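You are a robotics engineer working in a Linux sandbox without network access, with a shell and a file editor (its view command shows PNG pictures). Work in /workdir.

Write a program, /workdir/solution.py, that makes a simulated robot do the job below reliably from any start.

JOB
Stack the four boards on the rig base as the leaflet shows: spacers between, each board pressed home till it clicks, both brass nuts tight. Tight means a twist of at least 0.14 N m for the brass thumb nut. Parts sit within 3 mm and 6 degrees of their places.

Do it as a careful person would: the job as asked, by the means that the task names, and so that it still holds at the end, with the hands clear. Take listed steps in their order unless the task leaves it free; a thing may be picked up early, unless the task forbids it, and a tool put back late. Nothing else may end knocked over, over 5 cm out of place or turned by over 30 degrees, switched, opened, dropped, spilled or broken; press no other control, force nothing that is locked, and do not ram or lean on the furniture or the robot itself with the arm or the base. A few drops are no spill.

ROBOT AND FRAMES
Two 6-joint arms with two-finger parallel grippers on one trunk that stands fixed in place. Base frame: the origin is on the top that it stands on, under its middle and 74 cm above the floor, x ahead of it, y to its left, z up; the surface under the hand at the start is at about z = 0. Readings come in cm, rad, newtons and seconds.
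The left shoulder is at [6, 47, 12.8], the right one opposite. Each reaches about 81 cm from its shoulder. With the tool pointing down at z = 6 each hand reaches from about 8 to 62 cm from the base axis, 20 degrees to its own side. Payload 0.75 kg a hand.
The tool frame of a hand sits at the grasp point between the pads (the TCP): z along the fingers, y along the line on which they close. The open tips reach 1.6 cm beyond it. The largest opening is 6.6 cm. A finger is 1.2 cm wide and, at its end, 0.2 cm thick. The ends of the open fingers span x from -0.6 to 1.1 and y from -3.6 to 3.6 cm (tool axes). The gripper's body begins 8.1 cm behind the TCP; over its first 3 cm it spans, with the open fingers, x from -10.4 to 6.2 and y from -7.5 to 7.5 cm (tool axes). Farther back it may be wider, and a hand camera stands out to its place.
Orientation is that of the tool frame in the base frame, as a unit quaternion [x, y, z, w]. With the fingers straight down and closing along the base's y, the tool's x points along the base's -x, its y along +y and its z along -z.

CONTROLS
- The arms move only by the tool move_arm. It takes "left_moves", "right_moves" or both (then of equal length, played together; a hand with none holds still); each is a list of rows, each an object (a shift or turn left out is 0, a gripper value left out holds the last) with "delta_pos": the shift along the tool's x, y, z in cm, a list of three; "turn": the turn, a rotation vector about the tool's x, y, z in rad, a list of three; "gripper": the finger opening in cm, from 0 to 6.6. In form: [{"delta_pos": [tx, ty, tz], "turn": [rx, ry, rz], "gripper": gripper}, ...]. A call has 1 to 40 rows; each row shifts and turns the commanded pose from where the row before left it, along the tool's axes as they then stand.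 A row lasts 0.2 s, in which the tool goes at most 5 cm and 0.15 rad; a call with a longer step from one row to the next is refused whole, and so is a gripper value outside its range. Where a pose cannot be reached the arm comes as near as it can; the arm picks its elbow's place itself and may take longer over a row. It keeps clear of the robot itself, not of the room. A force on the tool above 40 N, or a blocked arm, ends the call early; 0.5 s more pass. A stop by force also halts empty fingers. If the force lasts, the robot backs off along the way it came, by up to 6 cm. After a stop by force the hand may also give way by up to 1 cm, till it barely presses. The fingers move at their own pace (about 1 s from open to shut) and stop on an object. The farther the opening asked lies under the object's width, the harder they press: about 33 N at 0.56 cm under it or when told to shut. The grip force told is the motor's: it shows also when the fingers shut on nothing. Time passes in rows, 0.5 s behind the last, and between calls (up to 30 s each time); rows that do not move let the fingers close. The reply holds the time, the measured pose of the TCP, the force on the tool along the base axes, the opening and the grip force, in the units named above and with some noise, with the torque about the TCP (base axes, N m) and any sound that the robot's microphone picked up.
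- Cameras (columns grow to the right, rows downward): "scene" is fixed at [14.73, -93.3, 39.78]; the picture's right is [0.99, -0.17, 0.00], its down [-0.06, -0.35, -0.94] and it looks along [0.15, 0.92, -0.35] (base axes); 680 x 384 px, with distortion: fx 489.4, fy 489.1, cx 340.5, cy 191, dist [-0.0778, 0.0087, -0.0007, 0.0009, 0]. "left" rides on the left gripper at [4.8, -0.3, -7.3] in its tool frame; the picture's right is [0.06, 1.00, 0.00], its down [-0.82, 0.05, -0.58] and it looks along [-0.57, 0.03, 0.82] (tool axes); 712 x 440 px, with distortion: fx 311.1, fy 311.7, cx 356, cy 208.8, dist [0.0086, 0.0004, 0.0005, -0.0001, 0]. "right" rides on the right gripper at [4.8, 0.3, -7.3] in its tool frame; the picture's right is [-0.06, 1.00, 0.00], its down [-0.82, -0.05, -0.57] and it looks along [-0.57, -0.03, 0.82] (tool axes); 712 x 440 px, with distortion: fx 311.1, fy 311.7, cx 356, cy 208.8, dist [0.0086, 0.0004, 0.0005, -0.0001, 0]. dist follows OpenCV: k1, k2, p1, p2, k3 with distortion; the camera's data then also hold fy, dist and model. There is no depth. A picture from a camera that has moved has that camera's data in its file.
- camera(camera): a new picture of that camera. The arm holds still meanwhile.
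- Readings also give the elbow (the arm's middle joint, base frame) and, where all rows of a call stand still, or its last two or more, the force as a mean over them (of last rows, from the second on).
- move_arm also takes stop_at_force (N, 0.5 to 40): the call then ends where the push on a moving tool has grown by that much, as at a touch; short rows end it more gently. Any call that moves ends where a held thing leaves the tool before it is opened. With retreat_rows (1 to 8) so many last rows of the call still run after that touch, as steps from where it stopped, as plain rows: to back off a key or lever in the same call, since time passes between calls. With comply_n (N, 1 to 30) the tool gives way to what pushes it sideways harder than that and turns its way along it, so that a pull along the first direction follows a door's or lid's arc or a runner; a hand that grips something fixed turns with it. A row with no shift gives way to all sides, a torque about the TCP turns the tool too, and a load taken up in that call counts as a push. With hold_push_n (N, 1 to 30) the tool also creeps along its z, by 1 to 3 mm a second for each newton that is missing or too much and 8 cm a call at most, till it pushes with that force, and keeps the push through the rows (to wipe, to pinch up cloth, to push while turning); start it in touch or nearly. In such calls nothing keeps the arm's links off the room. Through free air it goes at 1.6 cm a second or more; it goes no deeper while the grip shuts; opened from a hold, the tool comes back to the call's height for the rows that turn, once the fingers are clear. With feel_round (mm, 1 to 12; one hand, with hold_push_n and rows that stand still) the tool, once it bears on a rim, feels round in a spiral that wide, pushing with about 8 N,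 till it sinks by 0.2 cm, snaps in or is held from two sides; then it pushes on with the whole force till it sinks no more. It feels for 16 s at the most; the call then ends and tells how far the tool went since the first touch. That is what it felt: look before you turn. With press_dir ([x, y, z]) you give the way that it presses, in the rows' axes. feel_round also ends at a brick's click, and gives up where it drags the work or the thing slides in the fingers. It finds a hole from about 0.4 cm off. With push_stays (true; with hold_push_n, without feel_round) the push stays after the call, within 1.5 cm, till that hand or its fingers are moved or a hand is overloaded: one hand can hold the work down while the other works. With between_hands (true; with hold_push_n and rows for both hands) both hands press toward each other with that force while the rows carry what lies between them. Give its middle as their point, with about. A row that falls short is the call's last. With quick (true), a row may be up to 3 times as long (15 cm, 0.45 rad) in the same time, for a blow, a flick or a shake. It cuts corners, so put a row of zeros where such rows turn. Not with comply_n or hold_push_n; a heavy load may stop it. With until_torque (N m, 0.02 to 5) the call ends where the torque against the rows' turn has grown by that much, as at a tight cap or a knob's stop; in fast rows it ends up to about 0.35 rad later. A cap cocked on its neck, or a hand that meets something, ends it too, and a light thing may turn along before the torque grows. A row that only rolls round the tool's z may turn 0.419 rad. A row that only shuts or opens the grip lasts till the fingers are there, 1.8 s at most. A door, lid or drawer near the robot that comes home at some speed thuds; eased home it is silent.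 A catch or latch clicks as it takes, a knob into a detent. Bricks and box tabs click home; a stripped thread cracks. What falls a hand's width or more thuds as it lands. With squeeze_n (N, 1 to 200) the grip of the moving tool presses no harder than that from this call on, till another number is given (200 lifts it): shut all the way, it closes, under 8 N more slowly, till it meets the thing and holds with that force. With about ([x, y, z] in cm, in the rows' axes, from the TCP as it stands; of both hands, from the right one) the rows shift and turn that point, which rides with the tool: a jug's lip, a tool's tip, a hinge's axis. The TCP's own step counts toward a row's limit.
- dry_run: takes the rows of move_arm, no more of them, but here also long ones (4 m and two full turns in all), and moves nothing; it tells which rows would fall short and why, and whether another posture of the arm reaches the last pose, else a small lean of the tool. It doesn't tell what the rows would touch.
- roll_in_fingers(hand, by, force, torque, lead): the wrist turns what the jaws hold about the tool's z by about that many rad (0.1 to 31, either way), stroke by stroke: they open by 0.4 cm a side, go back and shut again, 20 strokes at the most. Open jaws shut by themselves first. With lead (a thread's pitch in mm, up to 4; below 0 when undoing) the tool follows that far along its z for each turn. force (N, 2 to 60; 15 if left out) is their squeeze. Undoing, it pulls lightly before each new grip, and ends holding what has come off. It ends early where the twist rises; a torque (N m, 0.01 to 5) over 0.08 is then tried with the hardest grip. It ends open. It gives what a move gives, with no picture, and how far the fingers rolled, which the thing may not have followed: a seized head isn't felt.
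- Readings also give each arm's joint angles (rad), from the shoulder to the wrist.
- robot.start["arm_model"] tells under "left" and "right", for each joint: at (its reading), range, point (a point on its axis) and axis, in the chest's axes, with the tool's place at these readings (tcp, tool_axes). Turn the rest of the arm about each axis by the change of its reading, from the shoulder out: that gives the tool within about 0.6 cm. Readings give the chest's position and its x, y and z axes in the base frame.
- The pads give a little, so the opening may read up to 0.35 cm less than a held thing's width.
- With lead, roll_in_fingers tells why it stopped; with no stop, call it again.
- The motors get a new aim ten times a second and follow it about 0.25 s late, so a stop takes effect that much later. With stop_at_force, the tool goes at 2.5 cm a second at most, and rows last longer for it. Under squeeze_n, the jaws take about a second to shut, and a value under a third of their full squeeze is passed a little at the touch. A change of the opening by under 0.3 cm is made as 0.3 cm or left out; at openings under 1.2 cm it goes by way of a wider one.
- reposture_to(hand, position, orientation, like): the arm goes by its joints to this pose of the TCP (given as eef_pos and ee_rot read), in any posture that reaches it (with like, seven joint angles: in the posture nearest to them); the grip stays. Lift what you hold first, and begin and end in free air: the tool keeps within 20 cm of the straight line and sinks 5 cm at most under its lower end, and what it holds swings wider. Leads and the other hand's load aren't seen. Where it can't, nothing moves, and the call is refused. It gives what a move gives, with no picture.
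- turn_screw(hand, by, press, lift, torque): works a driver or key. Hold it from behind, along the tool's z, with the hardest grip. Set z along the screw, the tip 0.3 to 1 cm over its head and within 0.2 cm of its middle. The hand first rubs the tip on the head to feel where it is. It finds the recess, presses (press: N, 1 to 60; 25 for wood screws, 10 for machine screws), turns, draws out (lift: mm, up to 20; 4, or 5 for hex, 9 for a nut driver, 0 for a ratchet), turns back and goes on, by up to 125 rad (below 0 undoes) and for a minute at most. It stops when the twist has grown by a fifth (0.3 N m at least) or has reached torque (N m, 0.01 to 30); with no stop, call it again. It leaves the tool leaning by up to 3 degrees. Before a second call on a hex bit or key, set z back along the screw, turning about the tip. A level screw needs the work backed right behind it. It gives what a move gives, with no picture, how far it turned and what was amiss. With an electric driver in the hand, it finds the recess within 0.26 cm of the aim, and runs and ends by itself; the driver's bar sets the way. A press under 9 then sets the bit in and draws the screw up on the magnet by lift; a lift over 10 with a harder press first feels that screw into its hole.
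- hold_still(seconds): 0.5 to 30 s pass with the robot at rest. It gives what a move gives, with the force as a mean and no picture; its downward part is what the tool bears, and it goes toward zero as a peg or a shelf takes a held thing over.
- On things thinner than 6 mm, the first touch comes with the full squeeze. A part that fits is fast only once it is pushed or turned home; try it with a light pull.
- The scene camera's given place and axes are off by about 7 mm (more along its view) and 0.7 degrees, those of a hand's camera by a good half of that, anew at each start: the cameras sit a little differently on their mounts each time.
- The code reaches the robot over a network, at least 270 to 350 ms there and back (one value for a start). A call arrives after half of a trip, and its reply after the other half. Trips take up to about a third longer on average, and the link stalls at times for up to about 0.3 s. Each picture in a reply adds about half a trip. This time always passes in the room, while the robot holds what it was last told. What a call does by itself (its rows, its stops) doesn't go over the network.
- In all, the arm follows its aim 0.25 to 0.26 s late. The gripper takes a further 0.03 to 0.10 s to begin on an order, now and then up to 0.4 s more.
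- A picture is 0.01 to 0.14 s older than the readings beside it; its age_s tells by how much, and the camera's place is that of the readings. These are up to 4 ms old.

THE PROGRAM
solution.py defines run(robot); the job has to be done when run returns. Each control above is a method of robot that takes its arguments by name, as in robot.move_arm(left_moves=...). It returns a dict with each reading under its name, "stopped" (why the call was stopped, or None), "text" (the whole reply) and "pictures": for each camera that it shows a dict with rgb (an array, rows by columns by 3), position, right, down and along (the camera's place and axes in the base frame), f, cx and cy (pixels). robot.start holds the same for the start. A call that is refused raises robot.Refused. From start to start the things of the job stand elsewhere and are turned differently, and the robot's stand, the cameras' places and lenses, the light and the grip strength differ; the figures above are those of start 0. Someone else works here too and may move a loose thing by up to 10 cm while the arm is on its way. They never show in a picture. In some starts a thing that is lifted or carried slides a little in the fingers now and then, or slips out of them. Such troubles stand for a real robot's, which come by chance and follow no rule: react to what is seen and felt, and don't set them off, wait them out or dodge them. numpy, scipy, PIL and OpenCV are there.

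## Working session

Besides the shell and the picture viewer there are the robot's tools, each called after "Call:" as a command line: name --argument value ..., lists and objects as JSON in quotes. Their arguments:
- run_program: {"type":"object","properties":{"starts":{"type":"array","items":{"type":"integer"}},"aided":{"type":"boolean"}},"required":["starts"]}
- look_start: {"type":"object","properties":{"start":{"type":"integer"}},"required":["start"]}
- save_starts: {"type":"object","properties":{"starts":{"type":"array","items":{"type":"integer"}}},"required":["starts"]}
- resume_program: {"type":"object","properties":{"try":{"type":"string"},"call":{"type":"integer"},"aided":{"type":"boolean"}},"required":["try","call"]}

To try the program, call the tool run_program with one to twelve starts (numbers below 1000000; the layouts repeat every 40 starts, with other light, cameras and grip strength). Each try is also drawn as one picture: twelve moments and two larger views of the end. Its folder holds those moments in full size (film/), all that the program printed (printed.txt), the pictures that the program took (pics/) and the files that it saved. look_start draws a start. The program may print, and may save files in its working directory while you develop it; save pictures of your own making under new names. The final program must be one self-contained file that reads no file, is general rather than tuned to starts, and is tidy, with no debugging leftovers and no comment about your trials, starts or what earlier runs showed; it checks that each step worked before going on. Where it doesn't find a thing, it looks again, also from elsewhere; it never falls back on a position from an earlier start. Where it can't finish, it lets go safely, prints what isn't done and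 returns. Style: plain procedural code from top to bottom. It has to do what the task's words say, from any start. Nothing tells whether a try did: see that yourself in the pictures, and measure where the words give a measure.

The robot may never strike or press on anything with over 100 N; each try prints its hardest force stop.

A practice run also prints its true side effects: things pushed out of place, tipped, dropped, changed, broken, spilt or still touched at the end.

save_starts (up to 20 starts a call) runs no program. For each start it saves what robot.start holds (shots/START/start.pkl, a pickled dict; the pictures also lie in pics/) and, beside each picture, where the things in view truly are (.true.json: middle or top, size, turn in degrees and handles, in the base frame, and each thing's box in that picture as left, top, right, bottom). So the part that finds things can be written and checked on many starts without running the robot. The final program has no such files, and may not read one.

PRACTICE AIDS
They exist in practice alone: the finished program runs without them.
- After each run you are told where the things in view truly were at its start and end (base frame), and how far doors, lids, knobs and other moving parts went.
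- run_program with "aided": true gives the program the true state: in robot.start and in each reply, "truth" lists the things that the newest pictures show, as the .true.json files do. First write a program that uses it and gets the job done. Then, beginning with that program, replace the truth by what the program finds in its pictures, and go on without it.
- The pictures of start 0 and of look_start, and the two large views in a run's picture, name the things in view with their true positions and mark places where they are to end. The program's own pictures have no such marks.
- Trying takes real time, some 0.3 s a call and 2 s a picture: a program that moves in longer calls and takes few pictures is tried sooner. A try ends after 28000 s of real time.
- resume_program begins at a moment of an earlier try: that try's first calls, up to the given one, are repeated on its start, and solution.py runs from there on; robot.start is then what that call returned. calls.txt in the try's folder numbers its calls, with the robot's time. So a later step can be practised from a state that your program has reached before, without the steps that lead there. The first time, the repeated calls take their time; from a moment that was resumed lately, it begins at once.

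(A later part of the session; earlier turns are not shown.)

```bash
cd /workdir && sed -n 960,1440p solution.py
```

```text
    """Pairs of hand poses, the best first: to take a fallen spacer or nut, leant one way (by most at the most), and
    to set it down, leant the other way. The last ones only take it by its ends to where there is more room."""
    heading, tilt = np.arctan2(place[1, 2], place[0, 2]), np.arccos(place[2, 2])
    grip = pose([-0.42, 0, min(0.8, place[2, 3] - 0.16) - TIP])
    standing = [*place[:2, 3], (ROUND[kind]["high"] + ROUND[kind]["hem"]) / 2 + 0.2]
    ways = [(heading, 1), (heading + np.pi, -1)] + [(heading, -1), (heading + np.pi, 1)] * (kind == "spacer")
    if tilt > 3:  # upside down, it can be taken from any side; this turn lays it on its edge, the next stands it up
        ways = product(polar(place)[0] + np.array([0, 0.8, -0.8, 1.6, -1.6]), (1, -1))
    for lean, turn, (yaw, way) in product((min(tilt / 2, most), 0.2), (0, 1, -1, 2, -2, 3), ways):
        yield (hand(place[:3, 3], yaw, -way * lean) @ grip,
               hand(standing, yaw + turn, way * min(tilt - lean, 0.68)) @ grip)
    for lean, yaw in product((0, 0.3, -0.3, 0.6, -0.6), (heading + np.pi / 2, heading - np.pi / 2)):
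        yield hand(place[:3, 3], yaw, lean) @ grip, hand(free_spot() + (place[2, 3] + 0.15) * Z, yaw, lean) @ grip


def has_room(T, opening):
    """Whether the hand can come down to a leaning pose with its wrist, too, clear of the stack."""
    with_wrist = [T @ pose(back * np.array([-0.6, 0, -1])) for back in (0, 2, 4)]
    return (all(hand_room(U, opening) > 0.5 for U in with_wrist) and
            all(reachable(lifted(T, height)) for height in (0, 1.9, 2.5)))


def tip_up(robot, kind, place, lean):
    """Take the spacer or nut whose middle lies at this pose, turn it toward upright and set it down. Tells where."""
    opening, spot = grip_of(kind)[2] + 0.5, place[:3, 3]
    for grasp, release in ways_to_stand(kind, place, lean):
        if has_room(grasp, opening) and has_room(release, opening):
            fly(robot, lifted(grasp, 2.5), opening)
            grasp_at(robot, grasp, kind)
            if 0.8 < S["opening"] < opening - 0.5:
                rise(robot, 2.5)
                fly(robot, lifted(release, 2.5))
                settle(robot, lifted(release, 0.8), 0.3, 3)
                creep(robot, release)
                spot = carry(release, Z)
            set_fingers(robot, opening)
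            rise(robot, 3)
            break
    return spot


def stand_up(robot, kind, spot):
    """Tip up the spacer or nut that lies at this spot till it is seen to stand; the tries differ in view and lean."""
    for aside, lean in ((0, 0.6), (-3, 0.6), (0, 0.2), (3, 0.2), (0, 0.6), (-3, 0.2)):
        view = look_down_on(robot, spot + aside * Y)
        note_parts(view)
        if known(kind):
            return
        near = [(place, score) for place, score in seek_fallen(view, kind) if np.linalg.norm(place[:3, 3] - spot) < 5]
        if near:
            spot = tip_up(robot, kind, max(near, key=lambda fit: fit[1])[0], lean)


def from_boards(part):
    """How far a part is from the nearest loose board; the nearest go first, to make room for the fingers."""
    return min([apart(board, part["place"]) for board in S["parts"] if board["kind"] in ORDER], default=0)


def next_part(robot, kind):
    """The part of this kind to take next. If none is known, seek it: first where parts went missing."""
    fallen, last = [], (S["missed"] or TABLE[:1])[-1]
    everywhere = sorted(TABLE, key=lambda place: np.linalg.norm(place - last))
    for places, least in ((S["missed"][::-1], 0.75), (everywhere, 0)):
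        for place in places:
            if not known(kind):
                view = look_down_on(robot, place)
                note_parts(view)
                fallen += seek_fallen(view, kind) if kind in ROUND and not known(kind) else []
        for place, score in sorted(fallen, key=lambda fit: -fit[1])[:5]:
            if score > least and not known(kind):
                stand_up(robot, kind, place[:3, 3])
    if not known(kind):
        raise Failed(f"no {kind} was found")
    return min(known(kind), key=lambda part: (part["score"] < 0.4, from_boards(part)))


def forget(part):
    S["parts"] = [other for other in S["parts"] if other is not part]


def grasp_at(robot, grasp, kind):
    """From just above, come down to this pose and shut the fingers. Tells whether they hold a part of this kind."""
    above = lifted(grasp, 1.6 if kind in ROUND else 2.2)
    travel(robot, [lifted(above, 0.3)])
    settle(robot, above, 0.1)
    if S["reply"]["stopped"]:
        return False
    creep(robot, grasp, 0.8, stop_at_force=25)
    settle(robot, grasp, 0.15, 1)
    set_fingers(robot, 0)
    return holds(kind)


def seek_again(robot, place):
    """Look from above at a place where a part went missing or may have been upset."""
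    S["missed"].append(place[:3, 3] * [1, 1, 0])
    note_parts(look_down_on(robot, S["missed"][-1]))


def pick(robot, kind):
    """Take a part of this kind from the table. Gives its pose in the tool's frame."""
    opening = grip_of(kind)[2]
    for _ in range(8):
        part = next_part(robot, kind)
        yaw, lean = choose_grasp(part)
        fly(robot, within_reach(close_look(part, yaw, lean)), opening)
        view = look(robot)
        place = find_round(view, kind, part["place"]) if kind in ROUND else seek_boards(view).get(kind)
        forget(part)
        resting, score = fit_resting(view, kind, part["place"], [0, np.pi]) if kind == "nut" else (pose(), 0)
        if resting[2, 2] < 0 and score > 0.8:  # from straight above, a nut that is upside down looks like any other
            part["place"] = pose(tip_up(robot, kind, resting, 0.6))
        elif place is not None and apart(part, place) < 0.6:
            part = enter(kind, place)
            if finger_room(part, yaw) < min(0.3, finger_room(part, choose_grasp(part)[0]) - 0.2):
                continue
            forget(part)
            if kind in ORDER:
                yaw = across(place, yaw)
            if grasp_at(robot, grasp_pose(part, yaw, lean), kind):
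                S["load"], S["taken"] = kind, (part, tool())
                held = inverse(tool()) @ (flat(*place[:2, 3], yaw) if kind in ROUND else place)
                held[1, 3] = 0
                rise(robot, 2.5)
                return held
            set_fingers(robot, opening)
            rise(robot, 2.5)
        seek_again(robot, part["place"])
    raise Failed(f"the {kind} could not be picked up")


def put_back(robot):
    """Set the load down where it was taken."""
    part, grasp = S["taken"]
    fly(robot, lifted(grasp, 3))
    creep(robot, lifted(grasp, 0.1), 0.8, stop_at_force=20)
    set_fingers(robot, grip_of(part["kind"])[2])
    rise(robot, 3)
    S["parts"].append(part)


# ---------------------------------------------------------------- the rig and the load, seen together

def hide(view, corners):
    cv2.fillConvexPoly(view["clear"], cv2.convexHull(project(view, view["camera"], corners).astype(np.int32)), 0)


def box(half, low, high):
    return np.array([[x * half[0], y * half[1], z] for x in (-1, 1) for y in (-1, 1) for z in (low, high)])


def refit_rig(view, guess, held):
    """Fits of the rig near a guess, by those of its edges that neither the stack nor the load hides."""
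    view = dict(view, clear=view["clear"].copy())
    if S["level"]:
        hide(view, carry(guess, box(np.add(BOARD_HALF, 0.1), RIG_TOP + LEVEL - 0.3, stack_top() + 0.5)))
    if S["load"]:
        size = ROUND.get(S["load"])
        hull = box([size["r"]] * 2, 0, size["high"]) if size else box(np.add(BOARD_HALF, 0.15), -1.2, HEADER_HIGH)
        hide(view, carry(view["tool"] @ held, hull))
    fits = [fit_outline(view, view["camera"], rig_outline(plate), guess, [0.5, 0.5, 0.1, 0, 0, 0.06], reaches)
            for plate in (True, False) for reaches in ((4, 3, 2, 2), (14, 9, 6, 4, 3, 2, 2))]
    return [fit for fit in fits if fit[1] > 0.6 and fit[2] > 35 or fit[1] > 0.8 and fit[2] > 20]


def track_rig(view, held=None, guesses=()):
    """Fit the rig anew, for it is light and shifts. Tells whether it was seen."""
    fits = [fit for guess in [S["rig"], *guesses] for fit in refit_rig(view, guess, held)]
    if fits:
        place = max(fits, key=lambda fit: fit[2])[0]
        S["rig"] = flat(*place[:2, 3], yaw_of(place))
    return bool(fits)


def locate_rig(robot):
    """With an empty hand, find the rig again, also if it has been moved: by its dark base or its top board."""
    for shift in [(0, 0, 0), (-5, 8, 0), (-5, -8, 0), (5, 8, 0), (5, -8, 0)]:
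        view = look_down_on(robot, carry(S["rig"], stack_top() * Z) + shift)
        if track_rig(view, None, guess_rig(view)):
            return
    raise Failed("the rig base was not found again")


def held_outline(kind, eye):
    """The edges of a spacer or nut that show between the fingers to a camera at eye."""
    size = ROUND[kind]
    rim, hem = (circle(z * Z, size["r"], np.zeros(3), 48) for z in (size["high"], size["hem"]))
    facing = rim[:, 6:8] @ eye[:2] / np.linalg.norm(eye[:2])
    bore = circle(size["high"] * Z, size["bore"], np.zeros(3), 12)
    return np.vstack([rim[np.abs(facing) > 0.55], hem[facing > 0.55], bore[:12 * (kind == "nut")]])


def track_load(view, held):
    """Fit the held part anew, for it may slide. Gives its pose in the tool's frame, and whether it was seen."""
    camera, kind = inverse(view["tool"]) @ view["camera"], S["load"]
    if kind in ORDER:
        guesses = [nudge(held, np.r_[0, 0, sink, 0, tilt, 0])
                   for sink in (0, 0.6, 1.3, -0.6) for tilt in (0, -0.13, 0.13, -0.26, 0.26)]
        fits = [fit_outline(view, camera, board_outline(kind), guess, [0.5, 0.1, 0.3, 0.04, 0.1, 0.04], reaches)
                for guess in guesses for reaches in ((4, 3, 2, 2), (12, 8, 5, 3, 2, 2))]
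    else:
        outline, slack = held_outline(kind, carry(inverse(held), camera[:3, 3])), [0.3, 0.1, 0.05, 0.01, 0.03, 0]
        fits = [fit_outline(view, camera, outline, pose(shift * X) @ held, slack, (4, 3, 2, 2))
                for shift in np.arange(-0.6, 0.61, 0.15)]
    place, share, _, _ = max(fits, key=lambda fit: fit[2])
    return (place, True) if share > 0.45 else (held, False)


# ---------------------------------------------------------------- onto the rods

def rod_place(rod, height):
    return S["rig"] @ flat(HOLE_X, rod * HOLE_Y, 0, height)


def hand_for(held, rod, height):
    """The hand pose that puts its load on a rod (0: on both), with the load's underside at this height."""
    place = rod_place(rod, height) if rod else lifted(S["rig"], height + BOARD_THICK)
    return place @ inverse(held)


def depth_of(held):
    """How far the load's underside is below the rods' tips."""
    return ROD_TOP - (tool() @ held)[2, 3] + (BOARD_THICK if S["load"] in ORDER else 0)


def offset_of(held, rod):
    """The level shift from where a rod (0: both) is taken to be to where the load is."""
    return gap(tool() @ held, hand_for(held, rod, ROD_TOP) @ held)[:3] * [1, 1, 0]


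def hover(robot, held, rod):
    """Carry the load to above its rod (0: both), and measure load and rig on the way. Gives the load's pose in the
    tool's frame, and whether all looks well: both were seen, and a round part has not slid down the fingers."""
    if not rod:  # a board hides the rig below it
        aside = carry(S["rig"], [-18, 0, 21])
        yaw = max(polar(hand_for(held, rod, ROD_TOP))[3], polar(pose(aside))[0] - 2.7)
        fly(robot, within_reach(hand(aside, yaw) @ pose(3 * X)))
        view, before = look(robot), S["rig"]
        held, _ = track_load(view, held)
        if held[2, 3] > SLID_OUT:
            return held, False
        rig_seen = track_rig(view, held)
        if np.hypot(*gap(S["rig"], before)[:2]) < 0.2:  # it has not moved, and a look from above is the finer one
            S["rig"] = before
    fly(robot, hand_for(held, rod, ROD_TOP + (1.5 if rod else 2.6)))
    view = look(robot)
    now, seen = track_load(view, held)
    if rod:
        return now, track_rig(view, now) and seen and now[0, 3] < held[0, 3] + 0.2
    return now, rig_seen and seen


def feel_for_rod(robot):
    """Feel round with a load that bears on a rod's tip, till it sinks."""
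    reply = press_down(robot, 5, feel_round=3)
    for _ in range(3):
        if not reply["stopped"]:  # only a stop brings the command back from the search to where the hand is
            reply = move(robot, rows_along([S["read"], lifted(S["read"], -0.4)]), stop_at_force=0.5)


def thread(robot, held, rod):
    """Slip the load over the tip of a rod (0: of both), by feel if need be. Tells whether it went on."""
    bearing = polar(S["rig"])[0]
    short = flat(-0.06 * np.cos(bearing), -0.06 * np.sin(bearing), 0)  # the arm yields outward at a touch
    creep(robot, short @ hand_for(held, rod, ROD_TOP + 0.8))
    settle(robot, short @ hand_for(held, rod, ROD_TOP + 0.35), 0.05)
    creep(robot, short @ hand_for(held, rod, ROD_TOP - 0.6), 0.3)
    if 0.1 < depth_of(held) < 0.28 and np.linalg.norm(offset_of(held, rod)) < 0.3:
        creep(robot, lifted(tool(), -0.4), 0.3)
    if depth_of(held) < 0.28:
        feel_for_rod(robot)
    if depth_of(held) < 0.28:
        return False
    if rod and np.linalg.norm(offset_of(held, rod)) < min(depth_of(held), 0.55):
        return True
    view, dragged = look(robot), pose(offset_of(held, rod)) @ S["rig"]
    now, _ = track_load(view, held)
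    if rod:  # the load is beside its rod, or else it has dragged the rig along
        return track_rig(view, now, [dragged]) and np.linalg.norm(offset_of(now, rod)) < 0.35 and depth_of(now) > 0.15
    if abs(gap(now, held)[4]) > 0.06 or depth_of(now) < 0.15:  # a board that only one rod has entered tilts
        return False
    if np.linalg.norm(offset_of(held, rod)) > 0.3:
        S["rig"] = dragged
    return True


def deliver(robot, kind, rod, wary):
    """Fetch a part, thread it on its rod (0: on both), lower it and let go; or else put it back and tell False."""
    held = pick(robot, kind)
    if rod and joints_for(hand_for(held, rod, ROD_TOP + 2)) is None:
        held = held @ flat(0, 0, np.pi)
    held, well = hover(robot, held, rod)
    if (rod or held[2, 3] <= SLID_OUT) and (well or not wary) and thread(robot, held, rod):
        creep(robot, hand_for(held, rod, seat_of(kind) + {"nut": 0, "spacer": 0.1}.get(kind, 0.4)))
        if depth_of(held) > ROD_TOP - seat_of(kind) - 1.1:
            return True
    put_back(robot)
    locate_rig(robot)
    return False


def seat_of(kind):
    """The height at which the underside of the next part of this kind comes to rest."""
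    return THREAD_TOP if kind == "nut" else stack_top() + (kind in ORDER) * ROUND["spacer"]["high"]


def is_in_place(robot, kind, rod):
    """Whether a part of this kind is seen on its rod (0: on both), from one side or another."""
    yaw = polar(tool())[3]
    for yaw in (yaw, wrap(yaw + 0.7), wrap(yaw - 0.7)):
        place = rod_place(rod, seat_of(kind)) if rod else lifted(S["rig"], seat_of(kind) + BOARD_THICK + 0.15)
        fly(robot, within_reach(looking_at(place[:3, 3] + Z, SAFE, yaw, 0, 0.28)))
        view = look(robot)
        if kind == "spacer":
            track_rig(view)
            face = circle(rod_place(rod, seat_of(kind) + ROUND[kind]["high"])[:3, 3], 0.43, GREY, 12)[:, :3]
            seen = colour_names(view, face).count("white") >= 7
        elif kind == "nut":
            seen = find_round(view, kind, place) is not None
        else:
            fit = fit_outline(view, view["camera"], board_outline(kind), place,
                              [0.3, 0.3, 0.3, 0.03, 0.03, 0.05], (10, 7, 5, 3, 2, 2))
            seen = fit[1] > 0.6 and fit[2] > 25
        if seen:
            return True
    return False


def put_on(robot, kind, rod):
    """Get a part of this kind onto its rod (0: onto both), and see that it is there."""
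    wary = True
    for _ in range(6):
        try:
            if not deliver(robot, kind, rod, wary):
                wary = False
                continue
        except Lost:
            print(f"The {kind} {RODS[rod]} left the fingers.")
        let_go = tool()
        set_fingers(robot, min(grip_of(kind)[2], ROUND[kind]["r"] * 2 + 1) if rod else OPEN)
        rise(robot, max(ROD_TOP + 2.5 - let_go[2, 3], 2) if on_rig(let_go) else 2)
        for _ in range(2):
            if on_rig(let_go) and is_in_place(robot, kind, rod):
                return
            locate_rig(robot)
        seek_again(robot, let_go)
    raise Failed(f"the {kind} did not go onto its rod")


def press_home(robot, colour):
    """Press the top board down with the fingertips, harder step by step till it clicks."""
    yaw = across(S["rig"], polar(tool())[3])
    for place in (colour, "headers", colour, "headers"):
        x, opening = PRESS_AT[place]
        height = stack_top() + (1.5 if place == "headers" else 0.9)
        spot = hand(carry(S["rig"], [x, 0, height]), yaw) @ pose([-0.4, 0, -TIP])
        set_fingers(robot, opening)
        fly(robot, lifted(spot, 1))
        settle(robot, spot, 0.08, 4)
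        for force in range(15, 31, 3):
            if not S["clicks"]:
                press_down(robot, force, 8)
        rise(robot, 3)
        if S["clicks"]:
            return
        locate_rig(robot)
    raise Failed(f"the {colour} board did not click")


# ---------------------------------------------------------------- the nuts

def roll_rows(angle, step):
    """Rows that roll the wrist to this angle, slowly at first."""
    rest = angle - S["q"][5]
    sizes = np.minimum(0.3 * np.arange(1, int(abs(rest) / step) + 4), 1)
    return [{"turn": [0, 0, rest * size / sizes.sum()]} for size in sizes]


def turn_nut(robot, torques, doubt):
    """One stroke of the wrist, pressing down lest the rig turn along. It goes inch by inch till so many steps in a
    row (doubt) have shown the nut to run free, then fast till the twist rises, then inch by inch again.
    Gives "free", "snug" or "tight"."""
    free, state = 0, "snug" if doubt > 2 else "free"
    while S["q"][5] < SWING + 0.1 and holds("nut"):
        reply = move(robot, [{"turn": [0, 0, 0.04]}] + [{}] * 3, hold_push_n=NUT_PUSH)
        torques.append(reply["right_ft_torque"][2])
        twists = torques - np.median(torques[:10])
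        if (twists > TIGHT).sum() + 3 * (twists > 2 * TIGHT).sum() >= 7:
            return "tight"
        if twists[-1] > TIGHT:
            state, doubt = "snug", doubt and 12
        free = free + 1 if twists[-1] < SNUG else 0
        if not doubt and free == 4:  # the fingers have slid off the nut's flats
            break
        if doubt and free >= doubt:
            if not move(robot, roll_rows(SWING, 0.16), until_torque=SNUG, hold_push_n=NUT_PUSH)["stopped"]:
                return "free"
            free, doubt, state = 0, 0, "snug"
    return state


def over(nut, height):
    """The hand pose at this height above a nut, at the wrist's present yaw."""
    return hand(nut[:3, 3] + height * Z, polar(tool())[3]) @ pose(-0.1 * X)


def tighten(robot, rod):
    """Screw the nut down stroke by stroke. For each the hand rolls back above the nut and centres on it anew."""
    nut, torques, state = rod_place(rod, THREAD_TOP - 0.1), [], "free"
    set_fingers(robot, 3.8)
    for _ in range(20):
        move(robot, roll_rows(-SWING, 0.4))
        S["aim"][5] = S["q"][5] - FRICTION[5]
        settle(robot, over(nut, NUT_GRIP + 1.8), 0.2, 4)
        seen = find_round(look(robot), "nut", nut)
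        nut = nut if seen is None else seen
        settle(robot, over(nut, NUT_GRIP), 0.15, 4)
        unstrained = nudge(S["read"], -jacobian(S["q"]) @ trail())  # so that the arm does not pull at the rig
        move(robot, [dict(rows_along([S["read"], unstrained])[0], gripper=0)] + [{}] * 4)
        gripped = holds("nut")
        if gripped:
            state = turn_nut(robot, torques, 12 if state == "snug" else 2)
            nut[2, 3] = max(nut[2, 3] - 0.06, THREAD_TOP - 0.45)
        move(robot, [{"delta_pos": [0, 0, -0.6 * gripped]}, {"gripper": 3.8}])
        S["aim"] = S["q"].copy()
        rise(robot, 2)
        if state == "tight":
            twist = sorted(torques)[-2] - np.median(torques[:10])
            print(f"The nut {RODS[rod]} is tightened with a twist of {twist:.2f} N m.")
            return
        if not gripped:
            locate_rig(robot)
            nut = rod_place(rod, nut[2, 3])
            fly(robot, hand(nut[:3, 3] + 5 * Z), 3.8)
    raise Failed("a nut did not get tight")


# ---------------------------------------------------------------- the job

def build(robot, steps):
    """Do the steps in their order, and strike each off the list once it is done."""
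    park_left_arm(robot)
    for view in calibrate(robot):
        note_parts(view)
    survey(robot)
    while steps:
        kind, rod = steps[0]
        S["clicks"] = 0
        put_on(robot, kind, rod)
        if kind in ORDER:
            S["level"] += 1
            press_home(robot, kind)
        elif kind == "nut":
            tighten(robot, rod)
        steps.pop(0)


def withdraw(robot):
    """Set down whatever the hand still holds, and take the hand away from the work."""
    if S["load"]:
        put_back(robot)
    if holds("nut"):
        set_fingers(robot, 3.8)
    fly(robot, hand([26, -36, 25]))
    set_fingers(robot, OPEN)


def run(robot):
    begin(robot)
    steps = [step for colour in ORDER for step in (("spacer", -1), ("spacer", 1), (colour, 0))]
    steps += [("nut", -1), ("nut", 1)]
    try:
        build(robot, steps)
        print("The four boards are stacked and clicked home, and both nuts are tight.")
    except (Failed, robot.Refused, np.linalg.LinAlgError) as trouble:
        print(f"Stopped, because {trouble}. Not done:", ", ".join(f"{kind} {RODS[rod]}" for kind, rod in steps))
    try:
        withdraw(robot)
    except (Failed, Lost, robot.Refused) as trouble:
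        print("The hand could not be taken clear:", trouble)
```

```bash
cd /workdir && tail -n 22 runs/058_start4418/calls.txt | cut -c1-420
```

```text
157 294.5 s move_arm
158 294.9 s camera
159 296.9 s move_arm
160 298.6 s move_arm
161 299.8 s move_arm
162 302.3 s move_arm
163 303.8 s move_arm
164 308.3 s move_arm
165 308.7 s camera
166 310.8 s move_arm
167 312.1 s move_arm
168 313.8 s move_arm
169 315.1 s move_arm
170 316.5 s move_arm
171 320.8 s move_arm
172 321.2 s camera
173 325.4 s move_arm
174 327.3 s move_arm
175 329.2 s move_arm
176 331.3 s move_arm
177 333.2 s move_arm
178 335.1 s move_arm
```

View /workdir/runs/058_start4418/film.png

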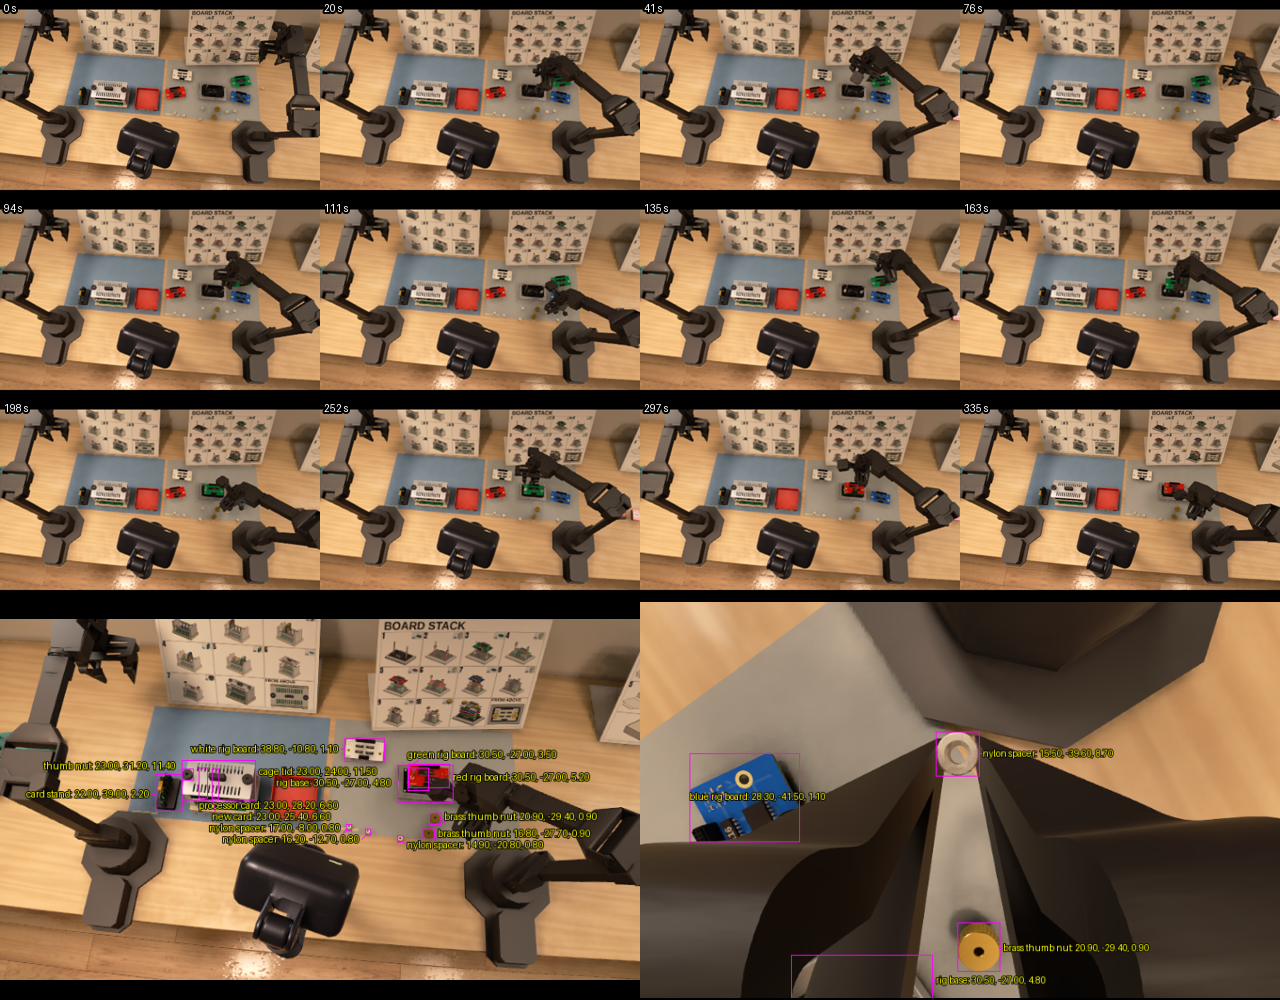

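```bash
cd /workdir && cat mk.sh final.sh drop.sh; ls exp | tr '\n' ' '; cat devhook.py | head -120; cat tmp/rebuild.py
```

```text
#!/bin/bash
# mk.sh exp.py : build solution.py = src + dev hooks + experiment
cd /workdir; cat src/*.py devhook.py $1 > solution.py; python3 names.py solution.py; python3 -c "import runpy;runpy.run_path('solution.py')"
mkdir -p tmp/hist; cat src/*.py > tmp/hist/$(date +%d_%H%M%S).py
#!/bin/bash
# final.sh : build solution.py from src without the development traces
cd /workdir; cat src/*.py | grep -v '^ *trace(' > solution.py; python3 names.py solution.py; python3 -c "import runpy;runpy.run_path('solution.py')"
grep -c trace solution.py; wc -l solution.py; cp solution.py tmp/hist/final_$(date +%d_%H%M%S).py
#!/bin/bash
cd /workdir; sed "s/RUN/$1/; s/CALL/$2/; s/SEED/$3/; s/DROPS/$4/" exp/drop.tpl > exp/e20.py; ./mk.sh exp/e20.py
drop.tpl drops.tpl e1.py e10.py e11.py e12.py e13.py e14.py e15.py e16.py e17.py e18.py e19.py e2.py e20.py e21.py e3.py e4.py e5.py e6.py e7.py e8.py e9.py none.py 
# ---- development hooks (never part of the final file)
import pickle, time, traceback, copy
np.set_printoptions(suppress=True, linewidth=200, precision=2)
class Spy:
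    def __init__(self, robot):
        self._r = robot; self.start = robot.start; self.Refused = robot.Refused; self.n = 0; self.truth = robot.start.get('truth')
    def __getattr__(self, name):
        def call(**k):
            r = getattr(self._r, name)(**k)
            if name != 'dry_run': self.n += 1
            if isinstance(r, dict):
                if r.get('truth'): self.truth = r['truth']
                dump('call', self.n, name, k, {a: b for a, b in r.items() if a != 'pictures'})
                if r.get('heard') or r.get('stopped'): LOG('  !', self.n, name, r.get('heard'), (r.get('stopped') or '')[:110], r.get('right_opening'))
            return r
        return call
def dump(*a):
    with open('log.pkl', 'ab') as f: pickle.dump(a, f)
def LOG(*a):
    with open('trace.txt', 'a') as f: print(*a, file=f)
def fmt(x):
    if isinstance(x, np.ndarray) and x.shape == (6,): return str((x * [10, 10, 10, 57, 57, 57]).round(1))
    if isinstance(x, (float, np.floating)): return '%.2f' % x
    return str(x)
def trace(tag, *a):
    r = S['reply']; LOG('  ', ROBOT.n, tag, *map(fmt, a), *([] if tag in ('rig', 'load', 'board', 'round', 'spacer', 'fallen', 'calibration') else ['F', r['right_wrist_force'], 'Tz', r['right_ft_torque'][2]]))
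_look = look
def look(robot):
    v = _look(robot); w = dict(v); w['rgb'] = cv2.imencode('.png', v['rgb'].astype(np.uint8))[1]; w.pop('clear')
    dump('view', robot.n, w, S.get('tag'), {k: v for k, v in S.items() if k not in ('reply', 'sightings')}); return v
def snap(robot):
    dump('state', robot.n, {k: v for k, v in S.items() if k != 'reply'})
def tie(robot):
    t = [t for t in robot.start.get('truth') or [] if t['name'] == 'rig base'] or truths(robot, 'rig base')
    if t: t = t[0]; S['own'] = S['rig'] @ inverse(flat(*t['centre'][:2], np.radians(t['yaw'] + 90)))
def own(p): return carry(S['own'], p)
def truths(robot, name): return [t for t in robot.truth or [] if t['name'] == name]
def tagged(name):
    f = globals()[name]
    def g(robot, *a, **k):
        old = S.get('tag'); S['tag'] = name
        if name == 'survey' and 'own' not in S: tie(robot)
        if name in ('put_on', 'stand_up') or name == 'tighten': snap(robot); LOG(robot.n, name, *[x for x in a if not isinstance(x, np.ndarray)], 't', S['reply']['clock'])
        try: return f(robot, *a, **k)
        finally: S['tag'] = old
    globals()[name] = g
for _n in ('calibrate', 'survey', 'pick', 'hover', 'put_on', 'is_in_place', 'stand_up', 'next_part', 'locate_rig', 'tighten'): tagged(_n)
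def restore(robot, run, n):
    global ROBOT
    robot = ROBOT = Spy(robot); robot.n = n; S.update(load=None, clicks=0)
    with open(f'/workdir/runs/{run}/log.pkl', 'rb') as f:
        while True:
            try: e = pickle.load(f)
            except EOFError: break
            if e[1] > n: break
            if e[0] == 'state': S.update(e[2])
            if e[0] == 'view': S.update(e[4])
            if e[0] == 'call' and 'right_eef_pos' in e[4]: last = e[4]
            if e[0] == 'call' and e[4].get('truth'): robot.truth = e[4]['truth']
    note(last); S.setdefault('aim', S['q'].copy()); snap(robot); return robot
_run = run
def run(robot):
    global ROBOT
    robot = ROBOT = Spy(robot)
    try: _run(robot)
    except Exception: LOG(' | '.join(traceback.format_exc().split('\n')[-8:])); print(traceback.format_exc()[-120:])
    snap(robot); LOG('end', robot.n)
"""Rebuild the calibration of a run of the final file from its saved pictures."""
import sys; sys.path.insert(0,'/workdir')
import dev; from dev import *
dev.trace = lambda *a: None
def rebuild(run, openings={}):
    start = pickle.load(open(f'/workdir/shots/{run.split("start")[1]}/start.pkl', 'rb'))
    class R: pass
    R.start = start; begin(R)
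    ns = sorted(int(os.path.basename(f)[:3]) for f in glob.glob(f'/workdir/runs/{run}/pics/*_right.json'))[1:]
    def view_of(n):
        v = json.load(open(f'/workdir/runs/{run}/pics/{n:03d}_right.json'))
        v['rgb'] = cv2.imread(f'/workdir/runs/{run}/pics/{n:03d}_right.png')[:, :, ::-1].astype(np.float32)
        v['given'] = cam_of(v); keep = S['numbers']; S['numbers'] = np.zeros(18)
        q = joints_for(v['given'] @ inverse(S['mount'])); S['numbers'] = keep
        v['links'] = link_data(q if q is not None else S['q']); v['opening'] = openings.get(n, 6.6); v['n'] = n
        v['camera'] = true_camera(v, S['numbers']); v['tool'] = correction(v['links'], S['numbers']) @ v['given'] @ inverse(S['mount'])
        v['clear'] = clear_of_fingers(v, 5 if S['calibrated'] else 22); return v
    it = iter(ns); dev.fly = lambda *a: None; dev.look = lambda robot: view_of(next(it))
    calibrate(None)
    return view_of, ns
```

```bash
cd /workdir && cat > solution.py <<'EOF'
import numpy as np
def run(robot):
    s = robot.start
    print(s['text'][:1500])
    r = robot.move_arm(right_moves=[{"delta_pos":[0,0,-1.0]}]*4)
    print(r['text'][:1500])
    print(robot.dry_run(right_moves=[{"delta_pos":[0,0,-4.0]}])['text'][:800])
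EOF
```

```text
(no output)
```

Call:
resume_program --try "058_start4418" --call 173 --aided true

```text
start 4418: the program ran to its end; ended at 328 s after 2 calls; force stops 0; side effects: stack spacer is still touched; picture: runs/059_start4418/film.png
truly, at the start (base frame, cm): nylon spacer middle [20.7, -22.0, 0.8], turned -64.0 degrees; nylon spacer middle [19.9, -34.2, 0.8], turned -122.0 degrees; nylon spacer middle [14.9, -20.8, 0.8], turned 165.0 degrees; nylon spacer middle [20.6, -38.1, 0.8], turned -58.0 degrees; nylon spacer middle [17.0, -8.0, 0.8], turned -21.0 degrees; nylon spacer middle [16.0, -39.5, 0.8], turned -78.0 degrees; nylon spacer middle [16.2, -12.7, 0.8], turned -111.0 degrees; nylon spacer middle [34.7, -53.4, 0.8], turned -51.0 degrees; green rig board middle [37.7, -42.1, 1.1], turned -77.0 degrees; red rig board middle [28.2, -7.8, 1.1], turned -76.0 degrees; blue rig board middle [28.3, -41.5, 1.1], turned -99.0 degrees; white rig board middle [38.8, -10.8, 1.1], turned -92.0 degrees; brass thumb nut middle [16.8, -27.7, 0.9], turned -100.0 degrees; brass thumb nut middle [20.9, -29.4, 0.9], turned -90.0 degrees; thumb nut middle [23.0, 31.2, 11.4], turned -90.0 degrees; leaflet middle [57.0, -32.4, 13.3], turned -84.0 degrees
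truly, at the end (base frame, cm): nylon spacer middle [14.9, -20.8, 0.8], turned 165.0 degrees; nylon spacer middle [17.0, -8.0, 0.8], turned -21.0 degrees; nylon spacer middle [16.2, -37.9, 11.7], turned -76.0 degrees; nylon spacer middle [16.2, -12.7, 0.8], turned -111.0 degrees; green rig board middle [30.5, -27.0, 3.5], turned -90.0 degrees; red rig board middle [30.5, -27.0, 5.2], turned -90.0 degrees; blue rig board middle [28.3, -41.5, 1.1], turned -99.0 degrees; white rig board middle [38.8, -10.8, 1.1], turned -92.0 degrees; brass thumb nut middle [16.8, -27.7, 0.9], turned -100.0 degrees; brass thumb nut middle [20.9, -29.4, 0.9], turned -90.0 degrees; rig base middle [30.5, -27.0, 4.8], turned -90.0 degrees; thumb nut middle [23.0, 31.2, 11.4], turned -90.0 degrees; processor card middle [23.0, 28.2, 6.6], turned -90.0 degrees; card stand middle [22.0, 39.0, 2.2], turned -90.0 degrees; cage lid middle [23.0, 24.0, 11.5], turned -90.0 degrees; new card middle [23.0, 25.4, 6.6], turned -90.0 degrees
clock: 325.4
left_eef_pos: [39.61, 46.99, 25.92]
left_ee_rot: [0.003, 1.0, 0.002, -0.01]
left_wrist_force: [0.0, -0.3, -0.8]
left_ft_torque: [-0.01, 0.01, -0.01]
left_opening: 6.6
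left_gripper_force: 0.0
left_joint angles: [0.002, -0.059, 0.0, 1.538, -0.003, 1.684, -0.003]
left_elbow: [10.09, 47.0, 43.1]
right_eef_pos: [16.52, -38.65, 9.36]
right_ee_rot: [-0.497, 0.833, -0.132, -0.204]
right_wrist_force: [1.7, -0.2, 2.5]
right_ft_torque: [-0.03, 0.11, 0.07]
right_opening: 1.03
right_gripper_force: 25.8
right_joint angles: [0.852, -0.29, 0.0, 2.435, -0.122, 1.477, -0.183]
right_elbow: [4.1, -49.11, 43.31]
right hand out of reach, approached as far as the arm can: row 15 (row 15: the arm would meet the robot's body; short by 2.6 cm and 0.0 rad)
right joints allow a turn about the tool's z of: [3.142, -2.793]
chest position: [-0.01, 0.0, 12.79]
chest axes: [[1.0, 0.0, 0.0], [0.0, 1.0, 0.0], [0.0, 0.0, 1.0]]
clock: 327.1
left_eef_pos: [39.61, 46.99, 25.91]
left_ee_rot: [0.003, 1.0, 0.002, -0.01]
left_wrist_force: [0.4, 0.6, -0.1]
left_ft_torque: [0.0, 0.01, -0.01]
left_opening: 6.6
left_gripper_force: 0.1
left_joint angles: [0.002, -0.059, 0.0, 1.538, -0.003, 1.684, -0.003]
left_elbow: [10.09, 47.0, 43.1]
right_eef_pos: [17.04, -37.17, 12.47]
right_ee_rot: [-0.496, 0.831, -0.135, -0.21]
right_wrist_force: [-0.4, -4.9, -2.7]
right_ft_torque: [0.09, -0.08, 0.11]
right_opening: 1.03
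right_gripper_force: 25.8
right_joint angles: [0.88, -0.29, 0.0, 2.32, -0.112, 1.606, -0.173]
right_elbow: [4.2, -49.2, 43.31]
right joints allow a turn about the tool's z of: [3.142, -2.793]
chest position: [-0.01, 0.0, 12.79]
chest axes: [[1.0, 0.0, 0.0], [0.0, 1.0, 0.0], [0.0, 0.0, 1.0]]
every row is in reach
```

```bash
cd /workdir && cp tmp/final_057.py solution.py; ls runs | tail -3; ls runs/058_start4418/pics | tail; cat tmp/picmont.py
```

```text
058_start4418
058_start4459
059_start4418
180_right.json
180_right.png
184_right.json
184_right.png
189_right.json
189_right.png
197_right.json
197_right.png
205_right.json
205_right.png
import sys, glob
from PIL import Image, ImageDraw
run, ns = sys.argv[1], [int(n) for n in sys.argv[2:]]
cols = 3 if len(ns) <= 12 else 5
W = 1600 // cols; H = W * 440 // 712
out = Image.new('RGB', (cols * W, -(-len(ns) // cols) * H))
for k, n in enumerate(ns):
    im = Image.open(f'runs/{run}/pics/{n:03d}_right.png').convert('RGB').resize((W, H), Image.LANCZOS)
    ImageDraw.Draw(im).text((4, 4), f'{n}', fill=(255, 255, 0))
    out.paste(im, (k % cols * W, k // cols * H))
out.save('tmp/m1.png')
```

```bash
cd /workdir && ls runs/058_start4090/pics | grep right.png | tail -64 | tr '\n' ' '; tail -n 3 runs/058_start4090/calls.txt
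```

```text
419_right.png 429_right.png 441_right.png 454_right.png 456_right.png 458_right.png 460_right.png 462_right.png 464_right.png 466_right.png 468_right.png 471_right.png 473_right.png 475_right.png 477_right.png 479_right.png 481_right.png 483_right.png 485_right.png 487_right.png 490_right.png 492_right.png 494_right.png 496_right.png 498_right.png 500_right.png 502_right.png 504_right.png 507_right.png 509_right.png 511_right.png 513_right.png 515_right.png 517_right.png 519_right.png 521_right.png 523_right.png 525_right.png 528_right.png 530_right.png 532_right.png 534_right.png 536_right.png 538_right.png 540_right.png 542_right.png 544_right.png 546_right.png 548_right.png 550_right.png 552_right.png 554_right.png 556_right.png 559_right.png 561_right.png 563_right.png 565_right.png 567_right.png 569_right.png 571_right.png 573_right.png 575_right.png 577_right.png 579_right.png 524 973.6 s camera
525 977.8 s move_arm
526 978.9 s move_arm
```

View /workdir/runs/058_start4090/film.png

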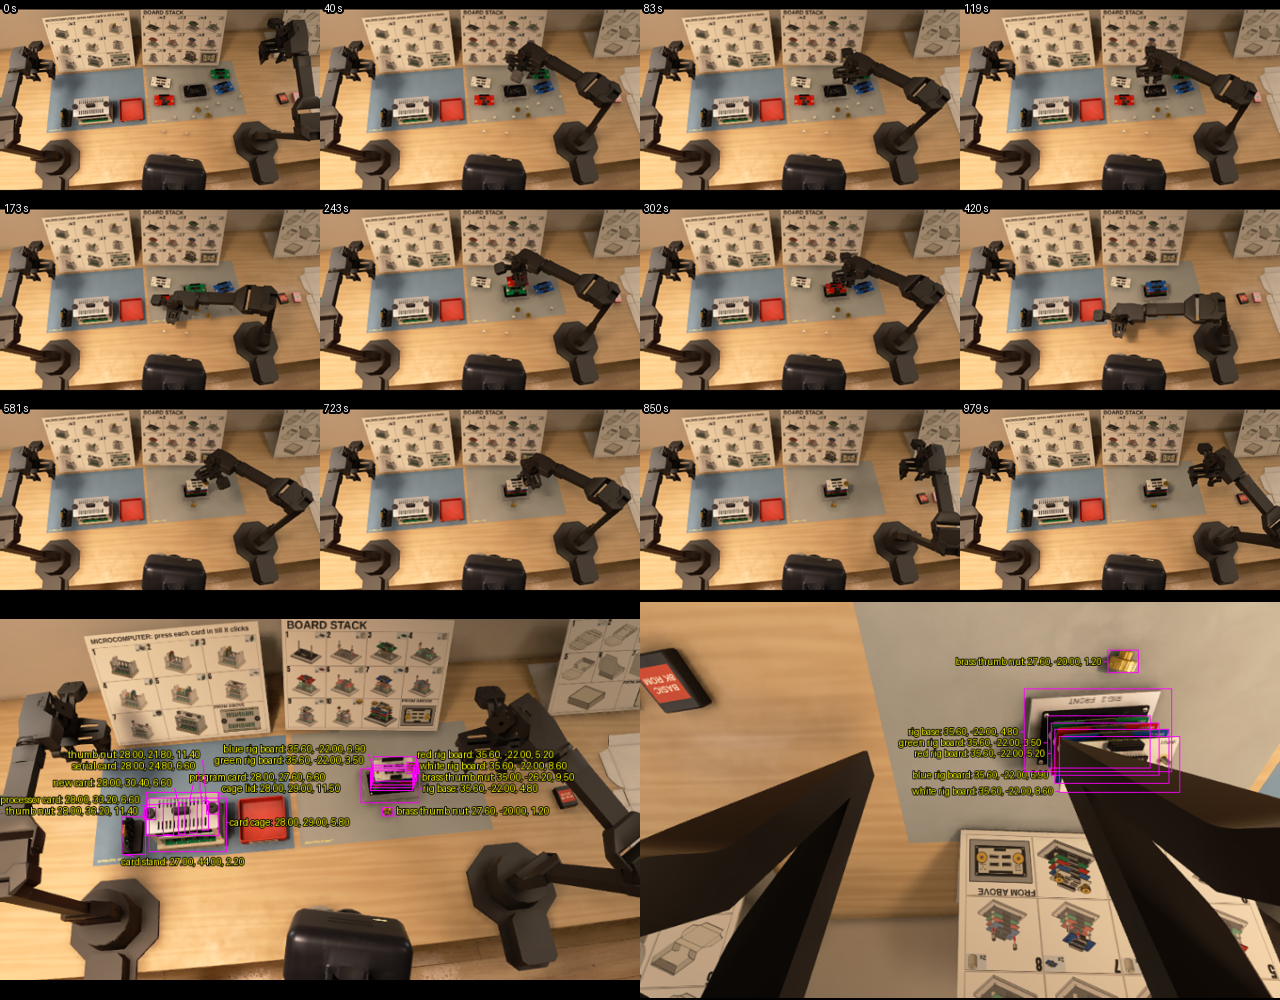

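```bash
cd /workdir && python3 tmp/picmont.py 058_start4090 454 456 458 460 462 464 466 468 471 473 475 477 479 481 483 485 487 490 492 494 496 498 500 502 504 507 509 511 513 515 517 519 521 523 525 528 530 532 534 536; awk '$1>=395' runs/058_start4090/calls.txt | awk '{printf "%s:%s:%s ", $1,$2,substr($4,1,1)}'; ls shots | tr '\n' ' '
```

```text
395:713.6:m 396:715.2:m 397:723.5:m 398:725.1:m 399:726.7:m 400:728.3:m 401:729.8:m 402:731.2:m 403:736.9:m 404:737.3:c 405:740.0:m 406:740.3:c 407:742.8:m 408:743.1:c 409:746.1:m 410:746.5:c 411:748.9:m 412:749.2:c 413:751.7:m 414:752.0:c 415:754.8:m 416:755.1:c 417:758.2:m 418:758.5:c 419:762.3:m 420:762.6:c 421:766.5:m 422:766.9:c 423:770.7:m 424:771.0:c 425:776.1:m 426:776.5:c 427:783.0:m 428:783.4:c 429:787.6:m 430:788.0:c 431:792.3:m 432:792.6:c 433:797.5:m 434:797.9:c 435:801.6:m 436:801.9:c 437:805.5:m 438:805.8:c 439:811.9:m 440:812.2:c 441:817.9:m 442:818.2:c 443:820.7:m 444:821.1:c 445:825.2:m 446:825.5:c 447:831.4:m 448:831.7:c 449:838.6:m 450:838.9:c 451:844.2:m 452:844.5:c 453:850.4:m 454:850.7:c 455:857.5:m 456:857.8:c 457:863.6:m 458:863.9:c 459:869.8:m 460:870.1:c 461:878.7:m 462:879.1:c 463:881.1:m 464:881.5:c 465:887.0:m 466:887.3:c 467:889.6:m 468:889.9:c 469:892.5:m 470:892.9:c 471:895.0:m 472:895.3:c 473:897.9:m 474:898.2:c 475:900.8:m 476:901.1:c 477:904.1:m 478:904.5:c 479:907.0:m 480:907.3:c 481:910.3:m 482:910.7:c 483:913.0:m 484:913.3:c 485:915.9:m 486:916.4:c 487:919.0:m 488:919.5:c 489:922.5:m 490:922.9:c 491:925.4:m 492:925.8:c 493:928.6:m 494:929.0:c 495:931.5:m 496:932.0:c 497:934.5:m 498:934.9:c 499:937.5:m 500:937.8:c 501:940.6:m 502:941.0:c 503:943.7:m 504:944.0:c 505:947.0:m 506:947.3:c 507:949.6:m 508:950.0:c 509:952.6:m 510:952.9:c 511:955.3:m 512:955.6:c 513:958.6:m 514:959.0:c 515:961.5:m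 516:961.8:c 517:964.7:m 518:965.0:c 519:967.4:m 520:967.7:c 521:970.4:m 522:970.7:c 523:973.3:m 524:973.6:c 525:977.8:m 526:978.9:m 0 1 10 11 12 13 14 16 17 18 19 2 20 21 22 23 24 25 26 27 28 29 3 30 3095 31 32 33 3391 34 35 36 37 38 39 4 5 6 7 8 9 
```

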